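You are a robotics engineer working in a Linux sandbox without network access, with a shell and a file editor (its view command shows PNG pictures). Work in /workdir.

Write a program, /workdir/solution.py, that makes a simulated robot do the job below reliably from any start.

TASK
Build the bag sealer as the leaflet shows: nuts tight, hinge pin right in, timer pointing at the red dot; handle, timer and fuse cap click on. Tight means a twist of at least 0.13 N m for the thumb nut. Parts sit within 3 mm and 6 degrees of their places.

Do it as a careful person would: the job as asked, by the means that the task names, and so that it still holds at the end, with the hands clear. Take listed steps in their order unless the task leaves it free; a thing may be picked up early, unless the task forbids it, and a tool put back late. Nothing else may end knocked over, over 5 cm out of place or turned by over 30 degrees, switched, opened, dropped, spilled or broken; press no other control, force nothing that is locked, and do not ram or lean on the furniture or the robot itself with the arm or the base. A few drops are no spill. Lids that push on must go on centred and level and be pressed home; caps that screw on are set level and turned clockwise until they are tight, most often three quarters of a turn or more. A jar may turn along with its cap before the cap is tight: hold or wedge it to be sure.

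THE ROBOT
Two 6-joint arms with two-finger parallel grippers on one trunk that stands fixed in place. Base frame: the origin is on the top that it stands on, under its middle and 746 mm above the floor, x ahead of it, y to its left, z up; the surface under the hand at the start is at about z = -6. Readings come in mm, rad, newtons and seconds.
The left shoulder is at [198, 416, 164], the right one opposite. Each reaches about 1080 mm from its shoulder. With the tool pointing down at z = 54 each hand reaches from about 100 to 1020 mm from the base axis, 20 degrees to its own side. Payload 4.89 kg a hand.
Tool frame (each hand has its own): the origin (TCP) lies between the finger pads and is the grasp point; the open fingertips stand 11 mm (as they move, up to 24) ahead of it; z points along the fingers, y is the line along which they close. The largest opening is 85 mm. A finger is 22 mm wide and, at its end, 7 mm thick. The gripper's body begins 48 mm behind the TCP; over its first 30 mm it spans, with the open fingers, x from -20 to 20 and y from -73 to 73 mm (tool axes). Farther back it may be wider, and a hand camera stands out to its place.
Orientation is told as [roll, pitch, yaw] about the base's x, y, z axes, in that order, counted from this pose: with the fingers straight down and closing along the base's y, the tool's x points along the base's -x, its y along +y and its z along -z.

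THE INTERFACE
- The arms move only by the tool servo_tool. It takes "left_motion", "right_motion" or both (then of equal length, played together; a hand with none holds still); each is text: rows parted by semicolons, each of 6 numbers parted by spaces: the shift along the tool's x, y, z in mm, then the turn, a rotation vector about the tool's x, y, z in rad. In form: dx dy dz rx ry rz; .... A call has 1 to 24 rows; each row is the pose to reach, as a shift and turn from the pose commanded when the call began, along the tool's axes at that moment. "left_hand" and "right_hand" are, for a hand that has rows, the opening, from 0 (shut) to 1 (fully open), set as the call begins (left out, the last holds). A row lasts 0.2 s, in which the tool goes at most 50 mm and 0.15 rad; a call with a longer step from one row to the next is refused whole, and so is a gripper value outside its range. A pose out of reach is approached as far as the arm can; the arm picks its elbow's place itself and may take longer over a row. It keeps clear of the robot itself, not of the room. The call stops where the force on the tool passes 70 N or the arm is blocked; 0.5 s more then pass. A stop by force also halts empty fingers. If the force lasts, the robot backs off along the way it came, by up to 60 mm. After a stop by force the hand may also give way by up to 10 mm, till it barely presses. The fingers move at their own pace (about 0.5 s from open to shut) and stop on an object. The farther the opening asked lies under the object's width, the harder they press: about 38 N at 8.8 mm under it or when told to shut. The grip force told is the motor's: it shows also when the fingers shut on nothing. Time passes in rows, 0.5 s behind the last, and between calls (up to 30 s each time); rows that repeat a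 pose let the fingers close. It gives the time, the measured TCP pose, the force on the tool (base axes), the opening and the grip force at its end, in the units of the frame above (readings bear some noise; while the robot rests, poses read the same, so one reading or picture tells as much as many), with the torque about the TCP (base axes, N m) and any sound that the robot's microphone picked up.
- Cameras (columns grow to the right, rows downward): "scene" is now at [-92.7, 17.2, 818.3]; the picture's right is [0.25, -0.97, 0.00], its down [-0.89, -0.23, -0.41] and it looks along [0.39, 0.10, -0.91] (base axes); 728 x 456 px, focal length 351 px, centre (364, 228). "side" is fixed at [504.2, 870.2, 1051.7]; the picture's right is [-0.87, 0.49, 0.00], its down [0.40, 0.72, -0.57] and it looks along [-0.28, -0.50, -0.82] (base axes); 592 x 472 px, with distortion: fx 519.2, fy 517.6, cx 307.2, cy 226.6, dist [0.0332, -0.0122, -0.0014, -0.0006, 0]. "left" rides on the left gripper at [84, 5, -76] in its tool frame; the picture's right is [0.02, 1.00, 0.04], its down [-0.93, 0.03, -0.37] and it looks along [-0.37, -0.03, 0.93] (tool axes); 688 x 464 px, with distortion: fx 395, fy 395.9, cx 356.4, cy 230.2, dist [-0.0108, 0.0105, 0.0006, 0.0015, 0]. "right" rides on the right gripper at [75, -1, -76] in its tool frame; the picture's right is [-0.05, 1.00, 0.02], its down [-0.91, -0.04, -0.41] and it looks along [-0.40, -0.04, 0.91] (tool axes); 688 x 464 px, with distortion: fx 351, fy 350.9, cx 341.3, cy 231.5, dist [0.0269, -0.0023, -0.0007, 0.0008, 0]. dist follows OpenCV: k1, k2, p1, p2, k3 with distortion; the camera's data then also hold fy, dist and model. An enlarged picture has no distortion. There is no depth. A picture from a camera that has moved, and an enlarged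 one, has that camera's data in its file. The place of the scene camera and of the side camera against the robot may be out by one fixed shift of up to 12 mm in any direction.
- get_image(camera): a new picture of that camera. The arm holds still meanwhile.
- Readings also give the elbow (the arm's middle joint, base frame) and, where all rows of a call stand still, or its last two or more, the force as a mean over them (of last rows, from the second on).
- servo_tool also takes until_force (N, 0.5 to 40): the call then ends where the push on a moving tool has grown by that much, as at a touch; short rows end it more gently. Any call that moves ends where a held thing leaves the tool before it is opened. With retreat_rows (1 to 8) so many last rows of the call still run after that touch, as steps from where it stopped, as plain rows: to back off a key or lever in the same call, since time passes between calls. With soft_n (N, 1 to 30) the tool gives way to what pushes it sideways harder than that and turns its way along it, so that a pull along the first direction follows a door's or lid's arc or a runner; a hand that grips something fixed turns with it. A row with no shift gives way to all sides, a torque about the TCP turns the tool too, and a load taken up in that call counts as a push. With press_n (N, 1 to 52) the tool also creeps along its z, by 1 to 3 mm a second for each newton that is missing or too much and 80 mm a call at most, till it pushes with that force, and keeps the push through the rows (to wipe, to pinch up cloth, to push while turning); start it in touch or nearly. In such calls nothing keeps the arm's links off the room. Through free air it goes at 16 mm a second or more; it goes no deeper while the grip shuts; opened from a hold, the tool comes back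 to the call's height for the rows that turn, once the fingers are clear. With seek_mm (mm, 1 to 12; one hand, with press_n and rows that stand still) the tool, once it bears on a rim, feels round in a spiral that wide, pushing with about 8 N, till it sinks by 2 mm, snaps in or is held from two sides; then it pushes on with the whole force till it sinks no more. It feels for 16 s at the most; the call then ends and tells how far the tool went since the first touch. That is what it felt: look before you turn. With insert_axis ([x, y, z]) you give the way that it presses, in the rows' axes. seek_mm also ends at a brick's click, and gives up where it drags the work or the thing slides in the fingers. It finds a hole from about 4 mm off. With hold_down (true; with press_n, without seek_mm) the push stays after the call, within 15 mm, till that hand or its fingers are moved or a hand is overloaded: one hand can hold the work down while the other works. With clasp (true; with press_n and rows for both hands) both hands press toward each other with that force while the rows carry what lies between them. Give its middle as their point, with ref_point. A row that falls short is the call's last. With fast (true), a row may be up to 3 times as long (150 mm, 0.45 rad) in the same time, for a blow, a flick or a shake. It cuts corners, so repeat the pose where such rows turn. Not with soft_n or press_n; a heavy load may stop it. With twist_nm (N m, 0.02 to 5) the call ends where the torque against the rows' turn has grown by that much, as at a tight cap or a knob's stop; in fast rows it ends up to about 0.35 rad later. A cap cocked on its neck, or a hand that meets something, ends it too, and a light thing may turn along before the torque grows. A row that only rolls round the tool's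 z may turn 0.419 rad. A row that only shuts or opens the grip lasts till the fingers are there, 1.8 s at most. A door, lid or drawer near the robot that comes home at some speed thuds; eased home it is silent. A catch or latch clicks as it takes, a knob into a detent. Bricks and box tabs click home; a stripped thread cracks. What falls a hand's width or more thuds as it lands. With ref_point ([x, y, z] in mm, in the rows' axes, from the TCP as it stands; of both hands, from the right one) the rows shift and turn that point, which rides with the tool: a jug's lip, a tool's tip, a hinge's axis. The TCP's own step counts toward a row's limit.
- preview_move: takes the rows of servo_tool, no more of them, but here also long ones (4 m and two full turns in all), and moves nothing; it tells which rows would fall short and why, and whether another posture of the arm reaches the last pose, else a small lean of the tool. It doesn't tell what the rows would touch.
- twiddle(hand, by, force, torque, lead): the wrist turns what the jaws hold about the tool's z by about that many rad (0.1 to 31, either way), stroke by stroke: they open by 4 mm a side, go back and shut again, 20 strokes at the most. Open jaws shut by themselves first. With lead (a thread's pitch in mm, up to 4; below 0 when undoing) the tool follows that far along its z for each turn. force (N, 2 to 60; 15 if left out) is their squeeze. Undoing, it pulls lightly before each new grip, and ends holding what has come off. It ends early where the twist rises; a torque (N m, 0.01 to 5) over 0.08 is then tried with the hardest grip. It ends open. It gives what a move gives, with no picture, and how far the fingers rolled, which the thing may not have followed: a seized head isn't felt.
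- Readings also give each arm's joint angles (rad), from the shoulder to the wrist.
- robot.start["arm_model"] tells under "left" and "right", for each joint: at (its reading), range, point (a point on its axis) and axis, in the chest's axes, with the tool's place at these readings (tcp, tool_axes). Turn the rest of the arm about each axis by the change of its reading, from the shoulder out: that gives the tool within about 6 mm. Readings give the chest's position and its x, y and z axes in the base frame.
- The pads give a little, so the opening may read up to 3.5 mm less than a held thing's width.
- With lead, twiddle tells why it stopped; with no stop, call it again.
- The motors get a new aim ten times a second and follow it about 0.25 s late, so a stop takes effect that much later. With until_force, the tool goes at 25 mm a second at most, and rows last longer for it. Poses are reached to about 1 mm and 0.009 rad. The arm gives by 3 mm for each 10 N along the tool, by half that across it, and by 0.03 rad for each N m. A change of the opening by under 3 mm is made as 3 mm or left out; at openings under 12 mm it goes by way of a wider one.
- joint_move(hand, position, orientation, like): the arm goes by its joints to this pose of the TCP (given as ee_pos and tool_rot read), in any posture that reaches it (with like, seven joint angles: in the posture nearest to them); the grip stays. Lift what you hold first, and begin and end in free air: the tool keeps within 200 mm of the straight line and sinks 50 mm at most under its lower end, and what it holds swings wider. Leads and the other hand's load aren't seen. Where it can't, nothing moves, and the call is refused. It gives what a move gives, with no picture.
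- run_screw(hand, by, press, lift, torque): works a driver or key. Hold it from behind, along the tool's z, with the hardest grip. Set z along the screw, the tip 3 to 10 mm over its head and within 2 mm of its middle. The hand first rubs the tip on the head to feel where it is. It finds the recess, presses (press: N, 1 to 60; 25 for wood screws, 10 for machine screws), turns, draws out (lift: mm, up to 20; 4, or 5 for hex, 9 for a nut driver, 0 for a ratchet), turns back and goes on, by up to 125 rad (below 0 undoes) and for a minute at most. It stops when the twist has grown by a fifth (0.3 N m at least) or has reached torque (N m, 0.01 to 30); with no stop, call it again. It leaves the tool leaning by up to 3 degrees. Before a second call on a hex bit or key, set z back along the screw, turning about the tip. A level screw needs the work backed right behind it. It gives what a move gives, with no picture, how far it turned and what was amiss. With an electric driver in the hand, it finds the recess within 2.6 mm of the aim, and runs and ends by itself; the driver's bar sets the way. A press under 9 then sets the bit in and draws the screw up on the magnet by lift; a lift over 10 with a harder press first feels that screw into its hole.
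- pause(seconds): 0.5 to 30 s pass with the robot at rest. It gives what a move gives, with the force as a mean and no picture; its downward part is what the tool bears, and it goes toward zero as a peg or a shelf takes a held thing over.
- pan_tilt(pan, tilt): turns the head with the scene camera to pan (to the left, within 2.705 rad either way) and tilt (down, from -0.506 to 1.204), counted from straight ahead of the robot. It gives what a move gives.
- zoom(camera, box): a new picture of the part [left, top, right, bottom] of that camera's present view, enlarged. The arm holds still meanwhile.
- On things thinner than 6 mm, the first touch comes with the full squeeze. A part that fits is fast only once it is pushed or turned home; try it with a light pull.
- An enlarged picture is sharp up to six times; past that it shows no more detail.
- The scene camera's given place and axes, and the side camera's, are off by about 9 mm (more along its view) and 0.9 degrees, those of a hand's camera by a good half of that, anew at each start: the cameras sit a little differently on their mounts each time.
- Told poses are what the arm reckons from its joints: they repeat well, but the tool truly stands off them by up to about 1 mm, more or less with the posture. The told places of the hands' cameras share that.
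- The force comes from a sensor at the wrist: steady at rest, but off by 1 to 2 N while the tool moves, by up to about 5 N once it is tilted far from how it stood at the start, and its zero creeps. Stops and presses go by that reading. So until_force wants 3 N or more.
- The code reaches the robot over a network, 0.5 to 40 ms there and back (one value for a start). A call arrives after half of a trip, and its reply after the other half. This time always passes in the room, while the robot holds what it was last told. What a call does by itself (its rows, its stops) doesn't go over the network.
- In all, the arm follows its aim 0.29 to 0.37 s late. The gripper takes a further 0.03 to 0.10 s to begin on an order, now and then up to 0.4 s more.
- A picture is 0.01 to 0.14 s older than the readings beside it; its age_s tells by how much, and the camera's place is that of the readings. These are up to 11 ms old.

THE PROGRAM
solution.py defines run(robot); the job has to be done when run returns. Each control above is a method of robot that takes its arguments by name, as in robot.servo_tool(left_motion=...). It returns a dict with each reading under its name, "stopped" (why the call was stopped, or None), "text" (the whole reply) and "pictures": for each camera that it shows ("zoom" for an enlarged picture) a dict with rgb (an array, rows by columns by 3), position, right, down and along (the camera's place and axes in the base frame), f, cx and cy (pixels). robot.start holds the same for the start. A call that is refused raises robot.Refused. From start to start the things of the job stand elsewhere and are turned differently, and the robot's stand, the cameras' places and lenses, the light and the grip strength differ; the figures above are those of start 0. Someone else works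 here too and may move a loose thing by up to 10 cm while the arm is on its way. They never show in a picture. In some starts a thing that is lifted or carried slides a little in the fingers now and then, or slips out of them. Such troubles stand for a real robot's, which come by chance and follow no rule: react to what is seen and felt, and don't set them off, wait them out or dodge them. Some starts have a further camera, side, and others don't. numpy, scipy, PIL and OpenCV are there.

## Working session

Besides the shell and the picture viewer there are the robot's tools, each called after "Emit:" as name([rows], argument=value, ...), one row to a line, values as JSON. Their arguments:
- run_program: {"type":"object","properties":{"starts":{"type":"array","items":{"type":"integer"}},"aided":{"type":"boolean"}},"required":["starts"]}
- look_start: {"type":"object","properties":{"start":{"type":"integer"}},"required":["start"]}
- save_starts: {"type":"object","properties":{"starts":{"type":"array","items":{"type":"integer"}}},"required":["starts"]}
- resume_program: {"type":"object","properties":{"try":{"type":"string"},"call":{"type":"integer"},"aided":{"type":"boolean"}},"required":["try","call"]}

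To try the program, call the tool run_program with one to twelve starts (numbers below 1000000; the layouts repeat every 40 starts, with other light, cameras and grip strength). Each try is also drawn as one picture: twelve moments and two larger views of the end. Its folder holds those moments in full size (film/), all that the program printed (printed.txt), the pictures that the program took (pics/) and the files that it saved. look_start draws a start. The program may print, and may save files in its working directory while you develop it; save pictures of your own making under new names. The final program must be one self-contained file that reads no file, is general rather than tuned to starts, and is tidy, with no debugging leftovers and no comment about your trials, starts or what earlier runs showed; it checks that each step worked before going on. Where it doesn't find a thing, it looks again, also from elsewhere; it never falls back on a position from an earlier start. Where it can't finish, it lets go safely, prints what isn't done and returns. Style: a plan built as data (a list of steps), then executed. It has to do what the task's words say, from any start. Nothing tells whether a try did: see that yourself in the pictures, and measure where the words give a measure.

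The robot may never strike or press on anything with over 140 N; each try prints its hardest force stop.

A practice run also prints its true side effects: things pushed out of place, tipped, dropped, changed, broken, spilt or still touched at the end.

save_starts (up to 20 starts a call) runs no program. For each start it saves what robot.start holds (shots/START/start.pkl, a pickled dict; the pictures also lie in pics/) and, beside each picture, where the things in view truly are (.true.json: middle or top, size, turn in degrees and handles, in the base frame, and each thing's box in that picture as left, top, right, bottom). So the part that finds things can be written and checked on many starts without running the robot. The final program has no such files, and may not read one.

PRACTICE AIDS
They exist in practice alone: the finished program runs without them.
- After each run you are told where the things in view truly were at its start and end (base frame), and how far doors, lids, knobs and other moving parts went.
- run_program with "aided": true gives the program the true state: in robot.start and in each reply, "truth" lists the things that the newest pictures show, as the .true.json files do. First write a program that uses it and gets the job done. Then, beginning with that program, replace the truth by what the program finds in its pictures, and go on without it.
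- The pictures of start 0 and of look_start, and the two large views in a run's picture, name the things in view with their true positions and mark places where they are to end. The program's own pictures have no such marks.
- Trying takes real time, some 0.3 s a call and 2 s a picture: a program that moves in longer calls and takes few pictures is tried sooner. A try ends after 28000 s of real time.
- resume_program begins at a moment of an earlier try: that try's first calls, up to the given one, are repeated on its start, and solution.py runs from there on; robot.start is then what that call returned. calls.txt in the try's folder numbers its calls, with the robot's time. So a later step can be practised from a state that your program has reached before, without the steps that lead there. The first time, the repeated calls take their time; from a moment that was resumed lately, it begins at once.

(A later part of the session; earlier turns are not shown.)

```bash
cd /workdir && cat src/e_arms.py src/f_rig.py
```

```text
# ---------------------------------------------------------------- the arms and the room

ARM_FOOT = np.array([60.0, -420.0, 164.0])      # the right arm's; the left arm is its mirror image
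MIRROR = np.diag([1.0, -1.0, 1.0, 1.0])
UPPER_ARM, FOREARM, SIDESTEP, WRIST, HAND = 425.0, 392.0, 134.0, 100.0, 242.0
JOINT_LOW = np.array([-2.9, -1.2, 0.3, -1.0, 0.35, -2.98])
JOINT_HIGH = np.array([2.9, 1.8, 2.75, 4.5, 2.8, 2.98])
MAST = np.array([(0, 0, 30, 58), (0, 0, 95, 45), (60, 0, 105, 32)]
                + [(20 - 0.25 * z, 0, z, 26) for z in range(130, 700, 35)], float)


def mirrored(hand, pose):
    return pose if hand == "right" else MIRROR @ pose @ MIRROR


def joints_for(hand, pose):
    """The six joint angles, elbow up, that give this tool pose; None where it is out of reach."""
    pose = mirrored(hand, pose)
    ahead = pose[:3, 2]
    wrist = place_of(pose) - HAND * ahead - ARM_FOOT
    if norm(wrist[:2]) < SIDESTEP + 30:
        return None
    swing = np.arctan2(wrist[1], wrist[0]) - np.arcsin(SIDESTEP / norm(wrist[:2]))
    out, side = heading(swing), heading(swing + PI / 2)
    link = unit(np.cross(ahead, side))
    far, high = (wrist - WRIST * link) @ out, (wrist - WRIST * link)[2]
    bend = (far ** 2 + high ** 2 - UPPER_ARM ** 2 - FOREARM ** 2) / (2 * UPPER_ARM * FOREARM)
    elbow = np.arccos(np.clip(bend, -1, 1))
    lift = np.arctan2(far, high) - np.arctan2(FOREARM * np.sin(elbow), UPPER_ARM + FOREARM * bend)
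    joints = np.array([swing, lift, elbow, lift + elbow + np.arctan2(link[2], link @ out), np.arccos(ahead @ side),
                       np.arctan2(-np.cross(ahead, link) @ pose[:3, 0], -link @ pose[:3, 0])])
    return joints if ((joints > JOINT_LOW) & (joints < JOINT_HIGH)).all() else None


def arm_chain(joints):
    """The right arm at these joint angles: its links as (from, to, radius), and its tool pose."""
    swing, lift, bend, nod, tilt, roll = joints
    out, side = heading(swing), heading(swing + PI / 2)
    elbow = ARM_FOOT + UPPER_ARM * (np.sin(lift) * out + np.cos(lift) * EZ)
    knuckle = elbow + FOREARM * (np.sin(lift + bend) * out + np.cos(lift + bend) * EZ)
    link = np.cos(nod - lift - bend) * out + np.sin(nod - lift - bend) * EZ
    wrist = knuckle + SIDESTEP * side + WRIST * link
    ahead = np.cos(tilt) * side + np.sin(tilt) * np.cross(side, link)
    links = [(ARM_FOOT - 140 * EZ, ARM_FOOT + 15 * EZ, 72), (ARM_FOOT, ARM_FOOT + 155 * side, 66),
             (ARM_FOOT + 138 * side, elbow + 138 * side, 50), (elbow + 155 * side, elbow, 68),
             (elbow + 7 * side, knuckle + 7 * side, 44), (knuckle - 12 * side, knuckle + SIDESTEP * side, 48),
             (wrist - 118 * link, wrist, 48), (wrist - 18 * ahead, wrist + 150 * ahead, 46)]
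    return links, frame(wrist + HAND * ahead, -np.cos(roll) * link - np.sin(roll) * np.cross(ahead, link), ahead)


def pose_for(hand, joints):
    return mirrored(hand, arm_chain(joints)[1])


NO_BALLS = np.zeros((0, 4))
LINK_BALLS = (4, 4, 9, 4, 9, 4, 3, 5)
TRUNK_BALLS = sum(LINK_BALLS[:3])
HAND_BALLS = sum(LINK_BALLS[:6])


def arm_balls(hand, joints, extras):
    """Balls (x, y, z, radius) that cover the arm, and the extras that are given in the tool's frame."""
    links, tool = arm_chain(joints)
    balls = np.vstack([np.linspace([*a, r], [*b, r], n) for (a, b, r), n in zip(links, LINK_BALLS)])
    if hand == "left":
        balls[:, 1] *= -1
    return np.vstack([balls, np.c_[apply(mirrored(hand, tool), extras[:, :3]), extras[:, 3]]])


def ball_gap(these, those):
    return (norm(these[:, None, :3] - those[:, :3]) - these[:, None, 3] - those[:, 3]).min()


def solid_gap(balls, planes, pose):
    local = apply(inverse(pose), balls[:, :3])
    return ((local @ planes[:, :3].T + planes[:, 3]).max(1) - balls[:, 3]).min()


TABLE_DEPTH, TABLE_WIDTH = 800.0, 1400.0
LEAFLET_STAND = Shape().solid([(x, y, z) for y in (-215, 215) for x, z in ((-8, 0), (148, 274), (195, 274), (195, 0))])


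def plan_grid(xs, ys, step, z):
    x, y = np.meshgrid(np.arange(*xs, step), np.arange(*ys, step), indexing="ij")
    return np.stack([x, y, np.full(x.shape, float(z))], -1)


def warmth(colours):
    return np.log((colours[..., 0] + 8) / (colours[..., 2] + 8))


def find_table(view):
    """The table's pose, with its origin in the middle of the edge at the back wall."""
    step = 8.0
    grid = plan_grid((-480, 1120), (-1200, 1200), step, -5)
    seen = view.sees(grid).astype(np.float32)
    warm = warmth(sample(view.tones(1), view.project(grid))).astype(np.float32)
    middle = (np.abs(grid[..., 0] - 300) < 300) & (np.abs(grid[..., 1]) < 500)
    around = (np.abs(grid[..., 0] - 330) > 560) | (np.abs(grid[..., 1]) > 900)
    divide = np.mean([np.median(warm[(seen > 0) & where]) for where in (middle, around)])
    best = (-np.inf, None)
    for yaw in np.radians(np.arange(-26, 26.5, 1.0)):
        pose = level((320, 0, -5), yaw)
        local = plan_grid((-640, 640), (-1040, 1040), step, 0)
        cells = (apply(pose, local) - grid[0, 0])[..., 1::-1] / step
        tone, valid = sample(warm, cells), sample(seen, cells)
        size = int(TABLE_DEPTH / step), int(TABLE_WIDTH / step)
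        wood = np.clip(tone - divide, -0.15, 0.15) * valid
        score = 0.25 * np.prod(size) * ndimage.uniform_filter(wood, size, mode="constant")
        for axis in (0, 1):
            rise = np.clip(np.roll(tone, -2, axis) - np.roll(tone, 2, axis), -0.5, 0.5)
            rise *= np.roll(valid, -2, axis) * np.roll(valid, 2, axis)
            rise = ndimage.uniform_filter1d(rise, size[1 - axis], 1 - axis, mode="constant") * size[1 - axis]
            score = score + np.roll(rise, size[axis] // 2, axis) - np.roll(rise, -(size[axis] // 2), axis)
        score[(np.abs(local[..., 0]) > 200) | (np.abs(local[..., 1]) > 300)] = 0
        cell = np.unravel_index(score.argmax(), score.shape)
        if score[cell] > best[0]:
            best = score[cell], pose @ shift(*local[cell]) @ shift(TABLE_DEPTH / 2)
    return best[1]


def find_leaflet(view, table):
    """The leaflet's pose, with its origin in the middle of its lower edge: a pale sheet on the wood."""
    rim = [((x, y, 5 + 1.52 * x), (0, np.sign(y), 0)) for y in (-210, 210) for x in range(0, 60, 4)]
    rim += [((0, y, 5), (-0.6, 0, -0.8)) for y in range(-200, 201, 10)]
    points, outward = np.array(rim, float).transpose(1, 0, 2)
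    poses = [table @ level((x, y, 0), yaw) for x in range(-270, -130, 5) for y in range(-200, 201, 8)
             for yaw in np.radians(np.arange(-7.5, 8, 1.5))]
    pairs = np.array([[apply(pose, points + side * outward) for side in (-5, 7)] for pose in poses])
    pale = np.log(sample(view.tones(0.7), view.project(pairs))[..., 2] + 8)
    return poses[int(np.clip(pale[:, 0] - pale[:, 1], -0.3, 0.8).sum(1).argmax())]
# ---------------------------------------------------------------- moving and looking

FULL_GAP = 85.0
ROW_SHIFT, ROW_TURN, ROWS_PER_CALL = 44.0, 0.14, 24
LEAST_STEP = np.array([1, 1, 1, 0.009, 0.009, 0.009])       # the arm makes no smaller step along any base axis
PARKING = [np.array([swing, lift, bend, lift + bend, PI / 2, 0.0])
           for swing in (-2.3, -1.8, -1.4, -1.0, -0.7, -0.45, -0.2, 0.05, 0.3, 0.6)
           for lift, bend in ((0.0, 1.75), (-0.3, 1.95), (-0.25, 1.6), (0.25, 1.5))]
HEIGHTS = (0, 130, 180, 240, 330)
FAR_AWAY = np.array([[0.0, 0.0, -1000.0, 1.0]])


def opened(width, extra):
    return int(round(max(width + extra, 13)))


def between(start, goal, share):
    step = inverse(start) @ goal
    return start @ shift(*share * place_of(step)) @ turn(share * turn_of(step))


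def straight(start, goal, stride=ROW_SHIFT, swing=ROW_TURN):
    step = inverse(start) @ goal
    count = int(max(norm(place_of(step)) / stride, norm(turn_of(step)) / swing)) + 1
    return [between(start, goal, (i + 1) / count) for i in range(count)]


class Rig:
    """The robot: its readings, its cameras, and moves that keep clear of the room."""

    def __init__(self, robot):
        self.robot, self.now = robot, robot.start
        pictures = robot.start["pictures"]
        self.lenses = {name: Lens(pictures[name]) for name in ("scene", *HANDS)}
        self.mounts = {hand: inverse(self.pose(hand)) @ told_pose(pictures[hand]) for hand in HANDS}
        self.aims = {hand: self.pose(hand) for hand in HANDS}
        self.clicks = 0
        self.loads = {hand: NO_BALLS for hand in HANDS}
        self.clutter, self.dice = FAR_AWAY, np.random.default_rng(0)
        self.scene = View(pictures["scene"], self.lenses["scene"], balls=self.own_balls())
        self.table = find_table(self.scene)
        self.leaflet = find_leaflet(self.scene, self.table)
        self.berths = self.find_berths()

    # readings

    def call(self, control, **arguments):
        try:
            reply = getattr(self.robot, control)(**arguments)
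        except self.robot.Refused as refusal:
            raise Trouble(f"{control} was refused: {refusal}") from refusal
        if "left_ee_pos" in reply:
            self.now = reply
            heard = " ".join(line for line in reply["text"].split("\n") if line.startswith("heard"))
            self.clicks += heard.count("snap") + heard.count("click") - heard.count("pop")
        return reply

    def pose(self, hand):
        roll, pitch, yaw = self.now[hand + "_tool_rot"]
        return self.lenses[hand].base @ tool_pose(self.now[hand + "_ee_pos"], yaw, pitch, roll)

    def joints(self, hand):
        return np.delete(self.now[hand + "_joint angles"], 2)

    def gap(self, hand):
        return self.now[hand + "_finger_gap"]

    def holds(self, hand):
        return self.gap(hand) > 1.5 and self.now[hand + "_grip_force"] > 2

    def force(self, hand):
        return np.array(self.now[hand + "_contact_force"])

    # pictures

    def mount(self, hand):
        return self.mounts[hand] @ self.lenses[hand].error

    def aimed(self, hand, point, distance, yaw, pitch=0.0):
        """The tool pose from which the hand's camera looks straight at the point."""
        pose = tool_pose((0, 0, 0), yaw, pitch)
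        return shift(*point - apply(pose @ self.mount(hand), (0, 0, distance))) @ pose

    def pixels(self, hand, pose, points):
        lens = self.lenses[hand]
        local = apply(inverse(pose @ self.mount(hand)), points)
        return lens.centre + lens.focal * local[:, :2] / np.maximum(local[:, 2:], 1.0)

    def frames(self, hand, pose, points):
        """Which points would be in the picture from this tool pose."""
        pixels = self.pixels(hand, pose, points)
        return ((pixels > 8) & (pixels < self.lenses[hand].size - 8)).all(1)

    def look(self, hand, points=None, border=6.0):
        """A picture by the hand's camera, enlarged to the given points and a border round them."""
        lens = self.lenses[hand]
        blinds = [(finger_shape(self.gap(side), 0.8), self.pose(side)) for side in HANDS]
        balls = np.vstack([self.bulk(OTHER[hand]), self.balls(hand)[:TRUNK_BALLS]])
        if points is None:
            return View(self.call("get_image", camera=hand)["pictures"][hand], lens, blinds, balls)
        points = (np.reshape(points, (-1, 1, 3)) + border * np.vstack([np.eye(3), -np.eye(3)])).reshape(-1, 3)
        pixels = np.clip(self.pixels(hand, self.pose(hand), points), 0, lens.size)
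        half = lens.size * np.clip((np.ptp(pixels, axis=0) / lens.size).max(), 1 / 6, 1) / 2
        middle = np.clip((pixels.min(0) + pixels.max(0)) / 2, half, lens.size - half)
        box = [int(round(v)) for v in (*(middle - half), *(middle + half))]
        return View(self.call("zoom", camera=hand, box=box)["pictures"]["zoom"], lens, blinds, balls)

    # clearance

    def balls(self, hand, joints=None, load=None):
        eye = place_of(self.mounts[hand])
        extras = [(0, side * y, z, r) for y, z, r in ((18, 6, 18), (30, -22, 24), (46, -60, 28)) for side in (-1, 1)]
        extras += [(*eye + (7, 0, -16), 28), (55, 0, -118, 22)]
        extras = np.vstack([extras, self.loads[hand] if load is None else load])
        return arm_balls(hand, self.joints(hand) if joints is None else joints, extras)

    def bulk(self, hand, joints=None):
        """The balls of the mast and of this arm without its fingers: what blocks the other hand's sight."""
        balls = self.balls(hand, joints, NO_BALLS)
        return np.vstack([MAST, np.delete(balls, sum(LINK_BALLS) + np.arange(4), 0)])

    def sweep(self, hand, poses):
        joints = [joints_for(hand, pose) for pose in poses]
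        return np.vstack([NO_BALLS] + [self.balls(hand, q) for q in joints if q is not None])

    def own_balls(self):
        return np.vstack([MAST] + [self.balls(hand) for hand in HANDS]) + (0, 0, 0, 12)

    def room_gap(self, balls):
        """How clear one arm is of the walls and their shelf, the leaflet, the mast and itself, and its links of the table."""
        moving = balls[sum(LINK_BALLS[:2]) + 2:]
        x, y, z = apply(inverse(self.table), moving[:, :3]).T
        shelf = np.maximum(-255 - x, 0.93 * (625 - 0.38 * x - z))
        walls = np.min([-x - 15, y + TABLE_WIDTH / 2 - 15, shelf], 0) - moving[:, 3]
        links = balls[TRUNK_BALLS:sum(LINK_BALLS)]
        return min(walls.min(), (links[:, 2] - links[:, 3]).min() - self.table[2, 3] - 15, ball_gap(links, self.clutter),
                   solid_gap(moving, LEAFLET_STAND.solids[0], self.leaflet),
                   ball_gap(moving, MAST), ball_gap(balls[HAND_BALLS:], balls[:TRUNK_BALLS]) - 28)

    def find_berths(self):
        """For each arm, the joint angles and balls of the postures in which it may wait."""
        postures = {hand: [(joints, self.balls(hand, joints, NO_BALLS)) for joints in PARKING] for hand in HANDS}
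        return {hand: [posture for posture in postures[hand] if self.room_gap(posture[1]) > 25] for hand in HANDS}

    def ease(self, hand, poses, load=None):
        """The least clearance of the arm in these poses, if the other arm is put where it suits."""
        joints = [joints_for(hand, pose) for pose in poses]
        if any(q is None for q in joints) or np.ptp([q[5] for q in joints]) > 4:
            return -100.0
        balls = [self.balls(hand, q, load) for q in joints]
        least, apart = min(40.0, *map(self.room_gap, balls)), -100.0
        for _, other in self.berths[OTHER[hand]]:
            apart = max(apart, ball_gap(np.vstack(balls), other) - 15)
            if apart >= least:
                break
        return min(least, apart)

    def ways(self, hand, goal, detours):
        """Ways to the goal: up, across by the joints and down; then so many with a chance bend in them."""
        start = self.pose(hand)
        folds = [(height, fold * np.array([0, -1, 1, 0, 0, 0]), 0.5) for height in HEIGHTS for fold in (0, 0.3, -0.3)]
        for _ in range(detours):
            swing, lift, bend, roll = self.dice.uniform(-1, 1, 4) * (0.7, 0.7, 0.7, 1.5)
            folds.append((self.dice.choice(HEIGHTS), np.array([swing, lift, bend, lift + bend, 0, roll]), self.dice.random()))
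        for height, fold, share in folds:
            ends = [raised(pose, max(0.0, self.table[2, 3] + height - pose[2, 3])) for pose in (start, goal)]
            first, last = (joints_for(hand, pose) for pose in ends)
            if last is None or (first is None and height > 0):
                continue
            first = self.joints(hand) if first is None else first
            via = first + share * (last - first) + fold
            knots = [start] + [pose_for(hand, joints) for a, b in ((first, via), (via, last))
                               for joints in np.linspace(a, b, int(np.abs(b - a).max() / 0.13) + 2)[:-1]] + [ends[1], goal]
            knots[1] = ends[0]
            yield [pose for a, b in zip(knots, knots[1:]) if not np.allclose(a, b) for pose in straight(a, b)] or [goal]

    def route(self, hand, goal, avoid=FAR_AWAY, detours=0):
        """The clearest of some ways to the goal: its spare clearance, its poses and the balls that it sweeps."""
        best, here, last = (-np.inf, None, None), self.balls(hand), joints_for(hand, goal)
        if last is None:
            return best
        wanted = min(20, self.room_gap(here) - 3, self.room_gap(self.balls(hand, last)) - 3)
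        apart, ends = min(25, ball_gap(here, avoid) - 3), np.array([self.pose(hand)[:2, 3], goal[:2, 3]])
        for poses in self.ways(hand, goal, detours):
            clear, swept = np.inf, [here]
            for index, pose in enumerate(poses):
                joints = joints_for(hand, pose)
                if joints is not None:
                    swept.append(self.balls(hand, joints))
                    clear = min(clear, self.room_gap(swept[-1]) - wanted, ball_gap(swept[-1], avoid) - apart)
                    if norm(ends - pose[:2, 3]).min() > 8:
                        clear = min(clear, ball_gap(swept[-1], self.clutter) - 12)
                elif index > 1:
                    clear = -np.inf
                if clear <= best[0]:
                    break
            else:
                best = clear, poses, np.vstack(swept)
            if best[0] >= 0:
                break
        return best

    def make_way(self, hand, needed, insist=True):
        """Put this arm where it is clear of the balls that the other one needs, which may first have to give way."""
        present, other = ball_gap(self.balls(hand), needed), OTHER[hand]
        if present > 30:
            return
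        options = []
        for joints, _ in self.berths[hand]:
            joints = np.r_[joints[:5], np.clip(self.joints(hand)[5], -2.8, 2.8)]
            balls = self.balls(hand, joints)
            if self.room_gap(balls) > 20 and ball_gap(balls, needed) > present + 3:
                effort = 15 * np.abs(joints - self.joints(hand)).max()
                options.append((min(ball_gap(balls, needed), 110) - effort, pose_for(hand, joints)))
        berths = [pose for _, pose in sorted(options, key=lambda option: -option[0])[:6]]
        for detours, pose in itertools.product((0, 40), berths):
            clear, poses, _ = self.route(hand, pose, self.balls(other), detours)
            if clear >= 0:
                return self.follow(hand, poses)
        if berths and insist:
            clear, _, swept = self.route(hand, berths[0], detours=40)
            if clear > -12:
                self.make_way(other, swept, False)
                self.make_way(hand, needed, False)

    # moves

    def send(self, hand, poses, gap=None, **options):
        """One call that leads the tool through these poses."""
        back = inverse(self.aims[hand])
        rows = [np.r_[place_of(back @ pose), turn_of(back @ pose)] for pose in poses]
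        arguments = {hand + "_motion": "; ".join(" ".join(f"{v:.5f}" for v in row) for row in rows), **options}
        if gap is not None:
            arguments[hand + "_hand"] = float(np.clip(gap / FULL_GAP, 0, 1))
        reply = self.call("servo_tool", **arguments)
        lag = offset(self.pose(hand), poses[-1])
        if reply["stopped"] or "now the measured" in reply["text"]:
            lag[:] = 0
        play = LEAST_STEP * (0.7 + 0.4 * max(norm(self.force(hand)) - 2, 0))
        self.aims[hand] = nudged(self.pose(hand), np.clip(lag, -play, play))
        if any(len(self.loads[side]) and not self.holds(side) for side in HANDS):
            raise Trouble("it has slipped out of the fingers")
        return reply

    def follow(self, hand, poses, gap=None, settle=0):
        """Lead the tool through free air along these poses."""
        poses = list(poses) + [poses[-1]] * settle
        while poses:
            rows = straight(self.aims[hand], poses[0], 49, 0.148) + poses[1:]
            reply = self.send(hand, rows[:ROWS_PER_CALL], gap)
            if reply["stopped"]:
                raise Trouble(f"the {hand} arm was {reply['stopped'].split(';')[0]}")
            if norm(place_of(rows[:ROWS_PER_CALL][-1]) - place_of(self.pose(hand))) > 8:
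                raise Trouble(f"the {hand} arm fell short of its way")
            poses = rows[ROWS_PER_CALL:]

    def travel(self, hand, goal, gap=None, then=(), settle=2, alone=False):
        """Go to the goal by a clear way. Unless this arm moves alone, the other first clears it and the poses to follow."""
        clear, poses, swept = self.route(hand, goal, detours=60)
        if clear < -12:
            raise Trouble(f"the {hand} arm has no clear way")
        if not alone:
            self.make_way(OTHER[hand], np.vstack([swept, self.sweep(hand, then)]))
        if ball_gap(swept, self.balls(OTHER[hand])) < 20:
            clear, poses, _ = self.route(hand, goal, self.balls(OTHER[hand]), 80)
            if clear < -18:
                raise Trouble("the arms are in each other's way")
        self.follow(hand, poses, gap, settle)

    def withdraw(self, hand):
        """Bring the arm to one of its waiting postures, high over the table."""
        for index in self.dice.permutation(len(self.berths[hand])):
            joints = self.berths[hand][index][0]
            if -1.2 < joints[0] < 0.1:
                clear, poses, _ = self.route(hand, pose_for(hand, joints), self.balls(OTHER[hand]), 15)
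                if clear >= 0:
                    return self.follow(hand, poses)

    def move(self, hand, goal, gap=None, stride=ROW_SHIFT, settle=0):
        self.follow(hand, straight(self.aims[hand], goal, stride), gap, settle)

    def land(self, hand, goal, point, slack):
        """Bring a point that rides with the tool to where the goal has it, within the slack of each axis.

        The arm comes to rest anywhere within half a step of its aim, so an axis that is off is landed anew.
        """
        self.move(hand, goal, stride=15, settle=1)
        rider = shift(*apply(inverse(goal), point))
        for _ in range(10):
            miss = offset(self.pose(hand) @ rider, goal @ rider)
            miss *= np.abs(miss) > slack
            if not miss.any():
                return
            aim = nudged(self.aims[hand], miss - 0.7 * np.clip(miss, -LEAST_STEP / 2, LEAST_STEP / 2))
            self.follow(hand, [nudged(aim, 2.4 * LEAST_STEP * (miss != 0)), aim])

    def push(self, hand, way, force, stride=2.0):
        """Go the given way unless the push against it grows to the force; tells how much of the way is left."""
        goal, start = shift(*way) @ self.aims[hand], place_of(self.pose(hand))
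        rows = straight(self.aims[hand], goal, max(stride, norm(way) / (ROWS_PER_CALL - 1)))
        self.send(hand, rows, until_force=force)
        return norm(way) - (place_of(self.pose(hand)) - start) @ unit(way)

    def bear(self, hand, way, force, done):
        """Push ever harder along the way, giving in sideways, till done() or up to the force; then ease off."""
        zero = self.force(hand)
        for _ in range(30):
            load = self.force(hand) - zero
            if done() or -load @ way > force - 3:
                break
            if self.send(hand, [shift(*1.6 * way + 0.1 * (load - (load @ way) * way)) @ self.aims[hand]])["stopped"]:
                break
        self.send(hand, straight(self.aims[hand], self.pose(hand), 8))

    def wiggle(self, hand, way):
        """Feel round in a small circle while going this much farther."""
        aim = shift(*way) @ self.aims[hand]
        self.send(hand, [shift(*aside) @ aim for aside in circle(0, unit(way), 1.3, 7)[0]] + [aim])

    def grip(self, hand, gap):
        self.send(hand, [self.aims[hand]] * 3, gap)
        return self.gap(hand)

    def release(self, hand, back=35):
        """Open the fingers a little and draw them back."""
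        self.grip(hand, opened(self.gap(hand), 7))
        self.move(hand, self.aims[hand] @ shift(z=-back), stride=12)
```

```bash
cd /workdir && cat src/k_fit.py src/l_secure.py src/y_plan.py
```

```text
# ---------------------------------------------------------------- watching the work with both cameras

def watch(bench, hand, kind, pose, poses):
    """Put the other hand's camera where it sees the part at this pose from another side than the working hand's."""
    rig, watcher = bench.rig, OTHER[hand]
    needed, foci = rig.sweep(hand, [rig.pose(hand), *poses]), apply(pose, kind.foci)
    points = (foci[:, None] + circle(3 * EZ, EZ, 9, 6)[0]).reshape(-1, 3)
    blinds, bulk = [(finger_shape(rig.gap(hand), 0), poses[0]), (bench.shape, bench.body)], rig.bulk(hand, joints_for(hand, poses[0]))
    centre, own_eye = foci.mean(0), place_of(poses[0] @ rig.mount(hand))
    options = []
    for view in [rig.pose(watcher)] + [rig.aimed(watcher, centre, distance, yaw, pitch) for distance in (230, 300, 400)
                                       for yaw in np.arange(16) * PI / 8 for pitch in (-0.3, -0.55)]:
        joints, eye = joints_for(watcher, view), place_of(view @ rig.mount(watcher))
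        if joints is not None:
            seen = rig.frames(watcher, view, points) & in_sight(eye, points, blinds + [(finger_shape(FULL_GAP, 4), view)], bulk)
            spread = norm(np.cross(unit(eye - centre), unit(own_eye - centre)))
            effort = np.abs(joints - rig.joints(watcher)).max()
            options.append((seen.mean() * min(spread, 0.85) - norm(eye - centre) / 1500 - 0.04 * effort - 0.05 * (effort > 0.02), view))
    for _, view in sorted(options, key=lambda option: -option[0]):
        if rig.ease(watcher, [view]) > 12 and ball_gap(rig.balls(watcher, joints_for(watcher, view)), needed) > 32:
            clear, way, _ = rig.route(watcher, view, rig.balls(hand))
            if clear >= 0:
                rig.follow(watcher, way, FULL_GAP, settle=1)
                return
    rig.make_way(watcher, needed)


def both_views(bench, hand, part):
    """Close-ups of a part on or over the body by both cameras, which the body itself brings into agreement."""
    rig, views = bench.rig, []
    bench.body[2, 3] = bench.height
    for eye, slack in ((OTHER[hand], (3, 3, 1, 0.002, 0.002, 0.02)), (hand, (0.6, 0.6, 0.25, 0, 0, 0.0007))):
        if not rig.frames(eye, rig.pose(eye), apply(bench.pose(part), [part.kind.shape.middle])).all():
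            continue
        own = close_ups(bench, eye, part.kind, bench.pose(part), 12) + [rig.look(eye, bench.on_body(LANDMARKS), 30)]
        fit = fit_edges(bench.shape, bench.body, own, slack, (3, 1.5, 0.8, 0.5, 0.35), 1.0, bench.things()[1:])
        log("  body", eye, fit.score, fit.count, offset(bench.body, fit.pose) * (1, 1, 1, 57, 57, 57))  # DEV
        if fit.score < 0.45 and fit.count > 150:
            bench.body = find_body(bench, OTHER[hand])
            bench.refresh()
            raise Trouble("the body no longer stands where it stood")
        if eye == hand:
            bench.body = fit.pose
        else:
            moved, play = offset(bench.body, fit.pose) * (1, 1, 0, 0, 0, 1), np.array([0.8, 0.8, 0, 0, 0, 0.0025])
            bench.body = nudged(bench.body, moved - np.clip(moved, -play, play))
        for view in own:
            view.pose = bench.body @ inverse(fit.pose) @ view.pose
        views += own
    return views


def follow_base(bench, base, views):
    """Note how the fitted part that is to take another has shifted within its play."""
    pose = bench.pose(base)
    fit = fit_edges(base.kind.shape, pose, views, (1, 2, 1, 0, 0.004, 0.008), (3, 1.5, 0.8, 0.5, 0.35), 1.0,
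                    bench.things(but=base), pose[:3, :3])
    log("  base", fit.score, fit.count, offset(pose, fit.pose) * (1, 1, 1, 57, 57, 57))  # DEV
    if fit.score > 0.45:
        bench.put(base, fit.pose)


def measure(bench, part, step, guesses=()):
    """See where the part is, in the fingers or on the body: as expected, as a guess has it, or slid or tipped from there."""
    kind, views = part.kind, both_views(bench, part.hand, part)
    if step.on:
        follow_base(bench, bench.base(step), views)
    pose, tool, blinds = bench.pose(part), bench.rig.pose(part.hand), bench.things(but=part)
    sags = (0, 4, 7) if kind.shape.limp else (0,)
    fit = best_fit([fit_part(kind, start, views, blinds, sag=sag) for start in (pose, *guesses) for sag in sags])
    if fit.score < 0.6 or fit.weakest < 0.4:
        log("  poor", fit.score, fit.weakest, fit.count)  # DEV
        starts = [shift(*slide * tool[:3, axis]) @ pose for axis in (0, 2) for slide in (-12, -6, 6, 12)]
        starts += [turned_about(pose, apply(tool, (0, 0, 15)), swing / kind.shape.radius * tool[:3, 1]) for swing in (-16, -8, 8, 16)]
        fit = best_fit([fit] + [fit_part(kind, start, views, blinds, (6, 4, 2, 1, 0.5), fit.sag) for start in starts])
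    axes = tool[:3, :3]  # DEV
    log("  part", fit.score, fit.weakest, fit.count, np.r_[offset(pose, fit.pose)[:3] @ axes, 57 * offset(pose, fit.pose)[3:] @ axes], fit.sag)  # DEV
    if fit.score < 0.35:
        if part.carrier not in HANDS:
            bench.forget(part)
        raise Trouble("it does not show where it should be")
    part.sag = fit.sag
    bench.put(part, oriented(kind, fit.pose, views, blinds))


def nearest_twin(kind, pose):
    return max(kind.twins, key=lambda twin: np.trace(inverse(twin) @ pose))


def misfit(bench, part, step):
    """How the part stands off its seat: how far sideways and how high at the worst of its foci, and by what turn."""
    local = inverse(bench.seat(step)) @ bench.pose(part)
    twin = nearest_twin(part.kind, local)
    shifts = apply(local, sagged(part.kind.foci, part.sag)) - apply(twin, part.kind.foci)
    angles = turn_of(local @ inverse(twin)) * (1, 1, not part.kind.spins)
    log("  misfit", shifts.ravel(), np.degrees(angles))  # DEV
    return norm(shifts[:, :2]).max(), shifts[:, 2].max(), angles


def inspect(bench, part, step):
    """Look how a part that has been let go sits; it may have sunk toward its seat."""
    rig, seat, pose = bench.rig, bench.seat(step), bench.pose(part)
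    middle = apply(pose, part.kind.shape.middle)
    if part.hand is None or norm(place_of(rig.pose(part.hand)) - middle) > 100:
        part.hand = look_down(bench, middle, 200)
        watch(bench, part.hand, part.kind, pose, [rig.pose(part.hand)])
    spread = np.vstack([hand_points(gap) for gap in (15, 30, 45)])
    if rig.gap(part.hand) < 5 and clearance(apply(rig.pose(part.hand), spread), bench.things()) > 3:
        rig.grip(part.hand, 45)
    high = (middle - apply(seat, part.kind.shape.middle)) @ seat[:3, 2]
    guesses = [shift(*-sunk * seat[:3, 2]) @ pose for sunk in np.arange(high - 4, 2, -4)]
    measure(bench, part, step, [seat @ nearest_twin(part.kind, inverse(seat) @ pose), *guesses])
    return misfit(bench, part, step)


# ---------------------------------------------------------------- setting a part in

FINE, FINE_ROUND = (0.22, 0.22, 0.6, 0.003, 0.003, 0.0018), (0.25, 0.25, 0.35, 0.006, 0.006, 0.006)
OVER_ALL = 112.0        # a height that clears all of the body


def set_in(bench, part, step, twin):
    """Carry the held part to its seat, line it up by sight, lower it till it bears or the fingers must stop, and let go."""
    rig, hand, kind = bench.rig, part.carrier, part.kind
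    part.hand = hand

    def seated(height):
        return bench.seat(step) @ shift(z=height) @ twin

    def tool(height):
        return seated(height) @ inverse(part.local)

    def height():
        return (place_of(rig.pose(hand)) - place_of(tool(0))) @ axis

    def lower(goal):
        return rig.push(hand, (goal - height()) * axis, 5) if height() > goal + 0.7 else 0.0

    def sight():
        expected = tool(0)
        measure(bench, part, step)
        short = seating(bench, step, hand, part.local, rig.gap(hand), twins=[twin])[2]
        if short is None or norm(offset(expected, tool(0))[3:]) > 0.12:
            raise Trouble("it has slid in the fingers")
        return short

    entry, axis = step.entry * bench.scale, bench.seat(step)[:3, 2]
    hover = entry + step.margin
    rig.travel(hand, raised(tool(hover), max(bench.on_body(OVER_ALL * EZ)[2] - seated(hover)[2, 3], 20)), then=[tool(0)], settle=0)
    watch(bench, hand, kind, seated(hover), [tool(hover), tool(0), raised(tool(0), 70)])
    sight()
    rig.move(hand, tool(hover + max(part.sag, 0)), stride=12, settle=1)
    short = sight()
    hover += max(part.sag, 0)
    rig.land(hand, tool(hover), place_of(seated(hover)), FINE_ROUND if kind.round else FINE)
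    if kind.shape.limp:
        lower(entry + part.sag - 2)
        rig.wiggle(hand, -2 * axis)
    if lower(short) > 2.5 and height() > step.bears + 2.5:
        log("STUCK", step.name, height())  # DEV
        rig.wiggle(hand, -1.2 * axis)
        if lower(short) > 2.5 and height() > step.bears + 2.5:
            stuck = height()
            rig.move(hand, tool(hover), stride=8)
            raise Trouble(f"it bears {stuck:.0f} mm short of its seat")
    log("SET IN", step.name, "short", short, "height", height())  # DEV
    if step.push:
        rig.bear(hand, -axis, step.push, lambda: rig.clicks > 0 or height() < short + 1)
        log("PUSHED", height(), rig.clicks)  # DEV
    if step.slide:
        rig.push(hand, step.slide * bench.body[:3, 0], 4, 1.2)
    let_go(bench, part, "body")


def deliver(bench, part, step):
    """Seat the held part; if its grip does not allow that or has failed twice, pass it on or lay it down."""
    rig, hand = bench.rig, part.carrier
    part.tries += 1
    if part.tries <= 3:
        twin = seating(bench, step, hand, part.local, rig.gap(hand))[1]
        if twin is not None:
            return set_in(bench, part, step, twin)
        _, pose, choice = handing(bench, step, hand, part.local, rig.gap(hand))
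        log("handing", None if pose is None else (place_of(pose), yaw_of(pose), choice.cost))  # DEV
        if choice:
            giving = pose @ inverse(part.local)
            rig.travel(hand, giving, then=[giving @ shift(z=-70)])
            return pick(bench, part, choice)
    set_down(bench, part, step)
# ---------------------------------------------------------------- making a part fast

def reach(bench, part, poses, gap, turns=(0,)):
    """Bring a hand to 25 mm over the handiest of these tool poses, from which it must be free to make the turns."""
    rig, things = bench.rig, bench.things(but=part)
    options = []
    for hand, pose in itertools.product(HANDS, poses):
        work = [pose @ turn(angle * EZ) for angle in turns]
        cost = posture_cost(rig, hand, work) + crowding_cost(clearance(apply(raised(pose, 1), hand_points(gap)), things))
        if cost < np.inf:
            options.append((cost + 3 * np.abs(joints_for(hand, pose) - rig.joints(hand)).max() + 4 * (hand != part.hand), hand, work))
    if not options:
        raise Trouble("neither hand can get at it on the body")
    _, part.hand, work = min(options, key=lambda option: option[0])
    here, over = rig.pose(part.hand), raised(work[0], 25)
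    if norm(offset(here, over) * (1, 1, 0, 60, 60, 20)) < 15:
        rig.make_way(OTHER[part.hand], rig.sweep(part.hand, [over, *work]))
        rig.move(part.hand, over, gap, settle=2)
    else:
        rig.travel(part.hand, over, gap, then=work)
    return work[0]


def press(bench, part, point, force, done=lambda height: False):
    """Press straight down on the point with shut fingers; tells how high over it they bear."""
    rig = bench.rig
    pose = reach(bench, part, [tool_pose(point + tip_depth(0) * EZ, yaw_of(bench.body) + yaw) for yaw in np.arange(12) * PI / 6], 0)

    def height():
        return rig.pose(part.hand)[2, 3] - pose[2, 3]

    rig.land(part.hand, raised(pose, 25), point, (0.4, 0.4, 2, 0.01, 0.01, 0.1))
    rig.push(part.hand, -28 * EZ, 6, 3.0)
    rig.bear(part.hand, -EZ, force, lambda: height() < -3 or done(height()))
    borne = height()
    log("PRESS", force, borne, rig.clicks)  # DEV
    rig.move(part.hand, raised(pose, 32), stride=16)
    return borne


def require(bench, part, holds, complaint):
    """A part that does not sit as it should counts as loose again, to be taken off and set anew."""
    if not holds:
        bench.put(part, bench.pose(part), "table")
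        raise Trouble(complaint)


def bed(bench, part, step):
    """See that a long part lies flat in its place; where there is doubt, press its ends down and feel their height."""
    aside, high, _ = inspect(bench, part, step)
    if aside > 2 or high > 1.3 or part.kind.shape.limp:
        require(bench, part, aside < 6, f"it lies {aside:.0f} mm beside its place")
        ends = apply(bench.seat(step), bench.scale * np.array(step.top) * [(1, 1, 1), (-1, 1, 1)])
        high = max(press(bench, part, end, 10) for end in ends)
        require(bench, part, high < 1.6, f"an end stands {high:.1f} mm high")
        aside, high, _ = inspect(bench, part, step)
        require(bench, part, aside < 3 and high < 3, f"it lies {aside:.1f} mm aside and {high:.1f} mm high")


def screw(bench, part, step):
    """Run the nut down its stud till the twist tells that it is tight."""
    rig, width = bench.rig, part.kind.grasps[0].width
    aside, high, _ = inspect(bench, part, step)
    require(bench, part, aside < 2.5 and high < step.bears + 3, "it does not sit on its stud")
    place = apply(bench.seat(step), (0, 0, 4.2 + tip_depth(width)))
    pose = reach(bench, part, [tool_pose(place, yaw) for yaw in np.arange(24) * PI / 12], opened(width, 10), np.linspace(0, 2.7, 7))
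    for _ in range(8):
        rolled = rig.joints(part.hand)[5] - joints_for(part.hand, pose)[5]
        if abs(rolled) > 2.5:
            rig.move(part.hand, pose @ mirrored(part.hand, turn(rolled / 2 * EZ)))
        rig.land(part.hand, pose, place_of(bench.seat(step)), (0.35, 0.35, 0.6, 0.006, 0.006, 0.1))
        reply = rig.call("twiddle", hand=part.hand, by=10.4, force=20, torque=NUT_TORQUE, lead=0.8)
        rig.aims[part.hand] = rig.pose(part.hand)
        log("TW", reply["stopped"], rig.joints(part.hand)[5])  # DEV
        if reply["stopped"] or "\nstopped" in reply["text"]:
            break
    rig.grip(part.hand, opened(width, 12))
    rig.move(part.hand, raised(rig.aims[part.hand], 35), stride=12)
    high = inspect(bench, part, step)[1]
    if "torque asked" not in reply["text"] or high > 2:
        raise Trouble(f"it is not tight, and stands {high:.1f} mm high")


def sink(bench, part, step):
    """Press the fuse down into its holder."""
    aside, high, angles = inspect(bench, part, step)
    require(bench, part, aside < 2.5 and norm(angles) < 0.2, "it does not stand in its holder")
    top = apply(bench.seat(step), bench.scale * np.array(step.top))
    for force in (36, 48, 56):
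        high = press(bench, part, top, force, lambda height: height < 0.5)
        bench.put(part, raised(bench.seat(step), high))
        if high < 1.5:
            return
    log("FUSE HIGH", high)  # DEV


def click(bench, part, step):
    """Press the part on till it clicks."""
    rig = bench.rig
    aside, high, angles = inspect(bench, part, step)
    if rig.clicks <= 0 or high > 1.5:
        require(bench, part, aside < 2.5 and norm(angles[:2]) < 0.2 and abs(angles[2]) < 0.06, "it is not set on straight")
        top = apply(bench.seat(step), bench.scale * np.array(step.top))
        press(bench, part, top, 60, lambda height: rig.clicks > 0 and height < 1.2)
        aside, high, angles = inspect(bench, part, step)
    if rig.clicks <= 0 or high > 2:
        raise Trouble(f"it has not clicked on, and stands {high:.1f} mm high")
    require(bench, part, aside < 2.5 and norm(angles) < 0.09, "it has clicked on askew")


def drive(bench, part, step):
    """Push the pin right in with the side of the shut fingers."""
    rig = bench.rig
    aside, out, _ = inspect(bench, part, step)
    require(bench, part, aside < 3, "it does not stick in its hole")
    if out > 0.8:
        seat = bench.seat(step)
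        place = apply(seat, bench.scale * np.array(step.top) + (0, 0, 11 + out + 5)) + (tip_depth(0) - 7) * EZ
        yaw = np.arctan2(seat[1, 2], seat[0, 2])
        pose = reach(bench, part, [tool_pose(place, yaw), tool_pose(place, yaw + PI)], 0)
        rig.move(part.hand, pose, stride=12)
        rig.push(part.hand, -(out + 7) * seat[:3, 2], 5, 1.0)
        rig.follow(part.hand, [pose, raised(pose, 35)])
        out = inspect(bench, part, step)[1]
    if out > 1.5:
        raise Trouble(f"it stands {out:.1f} mm out")
# ---------------------------------------------------------------- the plan

NUT_TORQUE = 0.2        # N m; the task asks for 0.13 at least
MOST_MOVES = 24         # for one step


@dataclass(eq=False)
class Step:
    name: str
    seat: np.ndarray        # the part's pose on the body, or on the part named by on; it goes in against its z axis
    secure: object          # what makes it fast and checks it, once it is let go
    top: tuple              # where it may be pressed
    entry: float            # at this height over its seat it first meets what takes it
    safe: float             # up to this height it may be let go
    bears: float = 0.0      # at this height it stops unless it is pushed or turned
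    margin: float = 4.0     # how far over the entry it is lined up
    push: float = 0.0       # N with which it is pushed on while in the fingers
    slide: float = 0.0      # how far it is slid along the body, up to a stop
    on: str = None


PLAN = [
    Step("insulating bar", shift(-24, 20, 51), bed, (80, 0, 12), entry=7, safe=6.3, margin=7),
    Step("heating strip", shift(-24, 20, 63), bed, (84, 0, 1), entry=7, safe=5.5),
    Step("non-stick cover", shift(-24, 20, 58), bed, (72, 0, 7), entry=17, safe=8, margin=5),
    *[Step("clamp strip", shift(-24, y, 59), bed, (54, 0, 6), entry=16, safe=13) for y in (-5, 45)],
    *[Step("thumb nut", shift(x, y, 65), screw, (0, 0, 12), entry=10, safe=7, bears=5) for x, y in STUDS],
    Step("ceramic fuse", shift(-127, -44, 58), sink, (0, 0, 32), entry=17, safe=12, bears=15, push=22),
    Step("fuse cap", shift(-127, -44, 70), click, (0, 0, 24), entry=20, safe=10, bears=9, margin=10, push=18),
    Step("timer knob", level((-24, -39, 59), PI), click, (0, 0, 17), entry=11.2, safe=7, bears=1.5),
    Step("pressure arm", shift(-4.3, 20, 66), bed, (85, 0, 32), entry=36, safe=4, slide=3),
    Step("hinge pin", frame((125, 41.5, 87), EZ, -EY), drive, (0, 0, 52), entry=38, safe=12),
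    Step("arm handle", shift(-111.5, 0, 32), click, (0, 0, 32), entry=12, safe=7, bears=1, push=18, on="pressure arm"),
]


def find(bench, step):
    """A loose part of the step's kind. One that has fallen right into its place counts as set in."""
    if bench.missing(step.name):
        search(bench, [step.name])
    loose = [part for part in bench.parts if part.kind.name == step.name and part.carrier == "table"]
    if not loose:
        raise Trouble("it was not found")
    part = min(loose, key=lambda part: misfit(bench, part, step)[0])
    aside, high, angles = misfit(bench, part, step)
    if aside < 2 and high < step.safe and norm(angles) < 0.1:
        bench.put(part, bench.pose(part), "body")
    return part


def note_losses(bench):
    for hand in HANDS:
        if bench.held(hand) and not bench.rig.holds(hand):
            bench.forget(bench.held(hand))


def recover(bench, troubles):
    """Note what has been lost from the fingers; when troubles keep coming, begin afresh from waiting postures."""
    note_losses(bench)
    for hand in HANDS * (troubles > 1):
        with suppress(Trouble):
            bench.rig.withdraw(hand)
        note_losses(bench)


def carry_out(bench, step):
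    """Do whatever the state of the step's part calls for next, till it is fast; tells whether that was reached."""
    part, troubles = None, []
    bench.rig.clicks = 0
    for _ in range(MOST_MOVES):
        try:
            stray = next((held for held in map(bench.held, HANDS) if held and held is not part), None)
            if stray:
                set_down(bench, stray)
            elif part not in bench.parts:
                part = find(bench, step)
            elif part.carrier == "table":
                fetch(bench, part, step)
            elif part.carrier in HANDS:
                deliver(bench, part, step)
            else:
                step.secure(bench, part, step)
                return True
        except Trouble as trouble:
            print(f"{step.name}: {trouble}")
            troubles.append(str(trouble))
            recover(bench, len(troubles))
            if troubles.count(troubles[-1]) > (6 if part in bench.parts else 2):
                break
    return False


def clear_hands(rig, bench):
    """Lay down whatever is still held, and take both hands away from the work."""
    for hand in HANDS:
        with suppress(Trouble):
            if bench and bench.held(hand):
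                set_down(bench, bench.held(hand))
        with suppress(Trouble):
            rig.withdraw(hand)


def run(robot):
    rig, bench, steps = Rig(robot), None, list(PLAN)
    try:
        TAG[0] = "cal"  # DEV
        bench = set_up(rig)
        TAG[0] = "survey"; _G.update(body=bench.body.copy(), scale=bench.scale, table=rig.table, leaflet=rig.leaflet)  # DEV
        search(bench, LOOKS)
        bench.boards.append(rig.clutter)
        log("MISSING", [n for n in LOOKS if bench.missing(n)]); _B.append(bench)  # DEV
        while steps and carry_out(bench, steps[0]):
            steps.pop(0)
    except Trouble as trouble:
        print(trouble)
    clear_hands(rig, bench)
    print("Not done: " + ", ".join(step.name for step in steps) if steps else "The bag sealer is built.")
```

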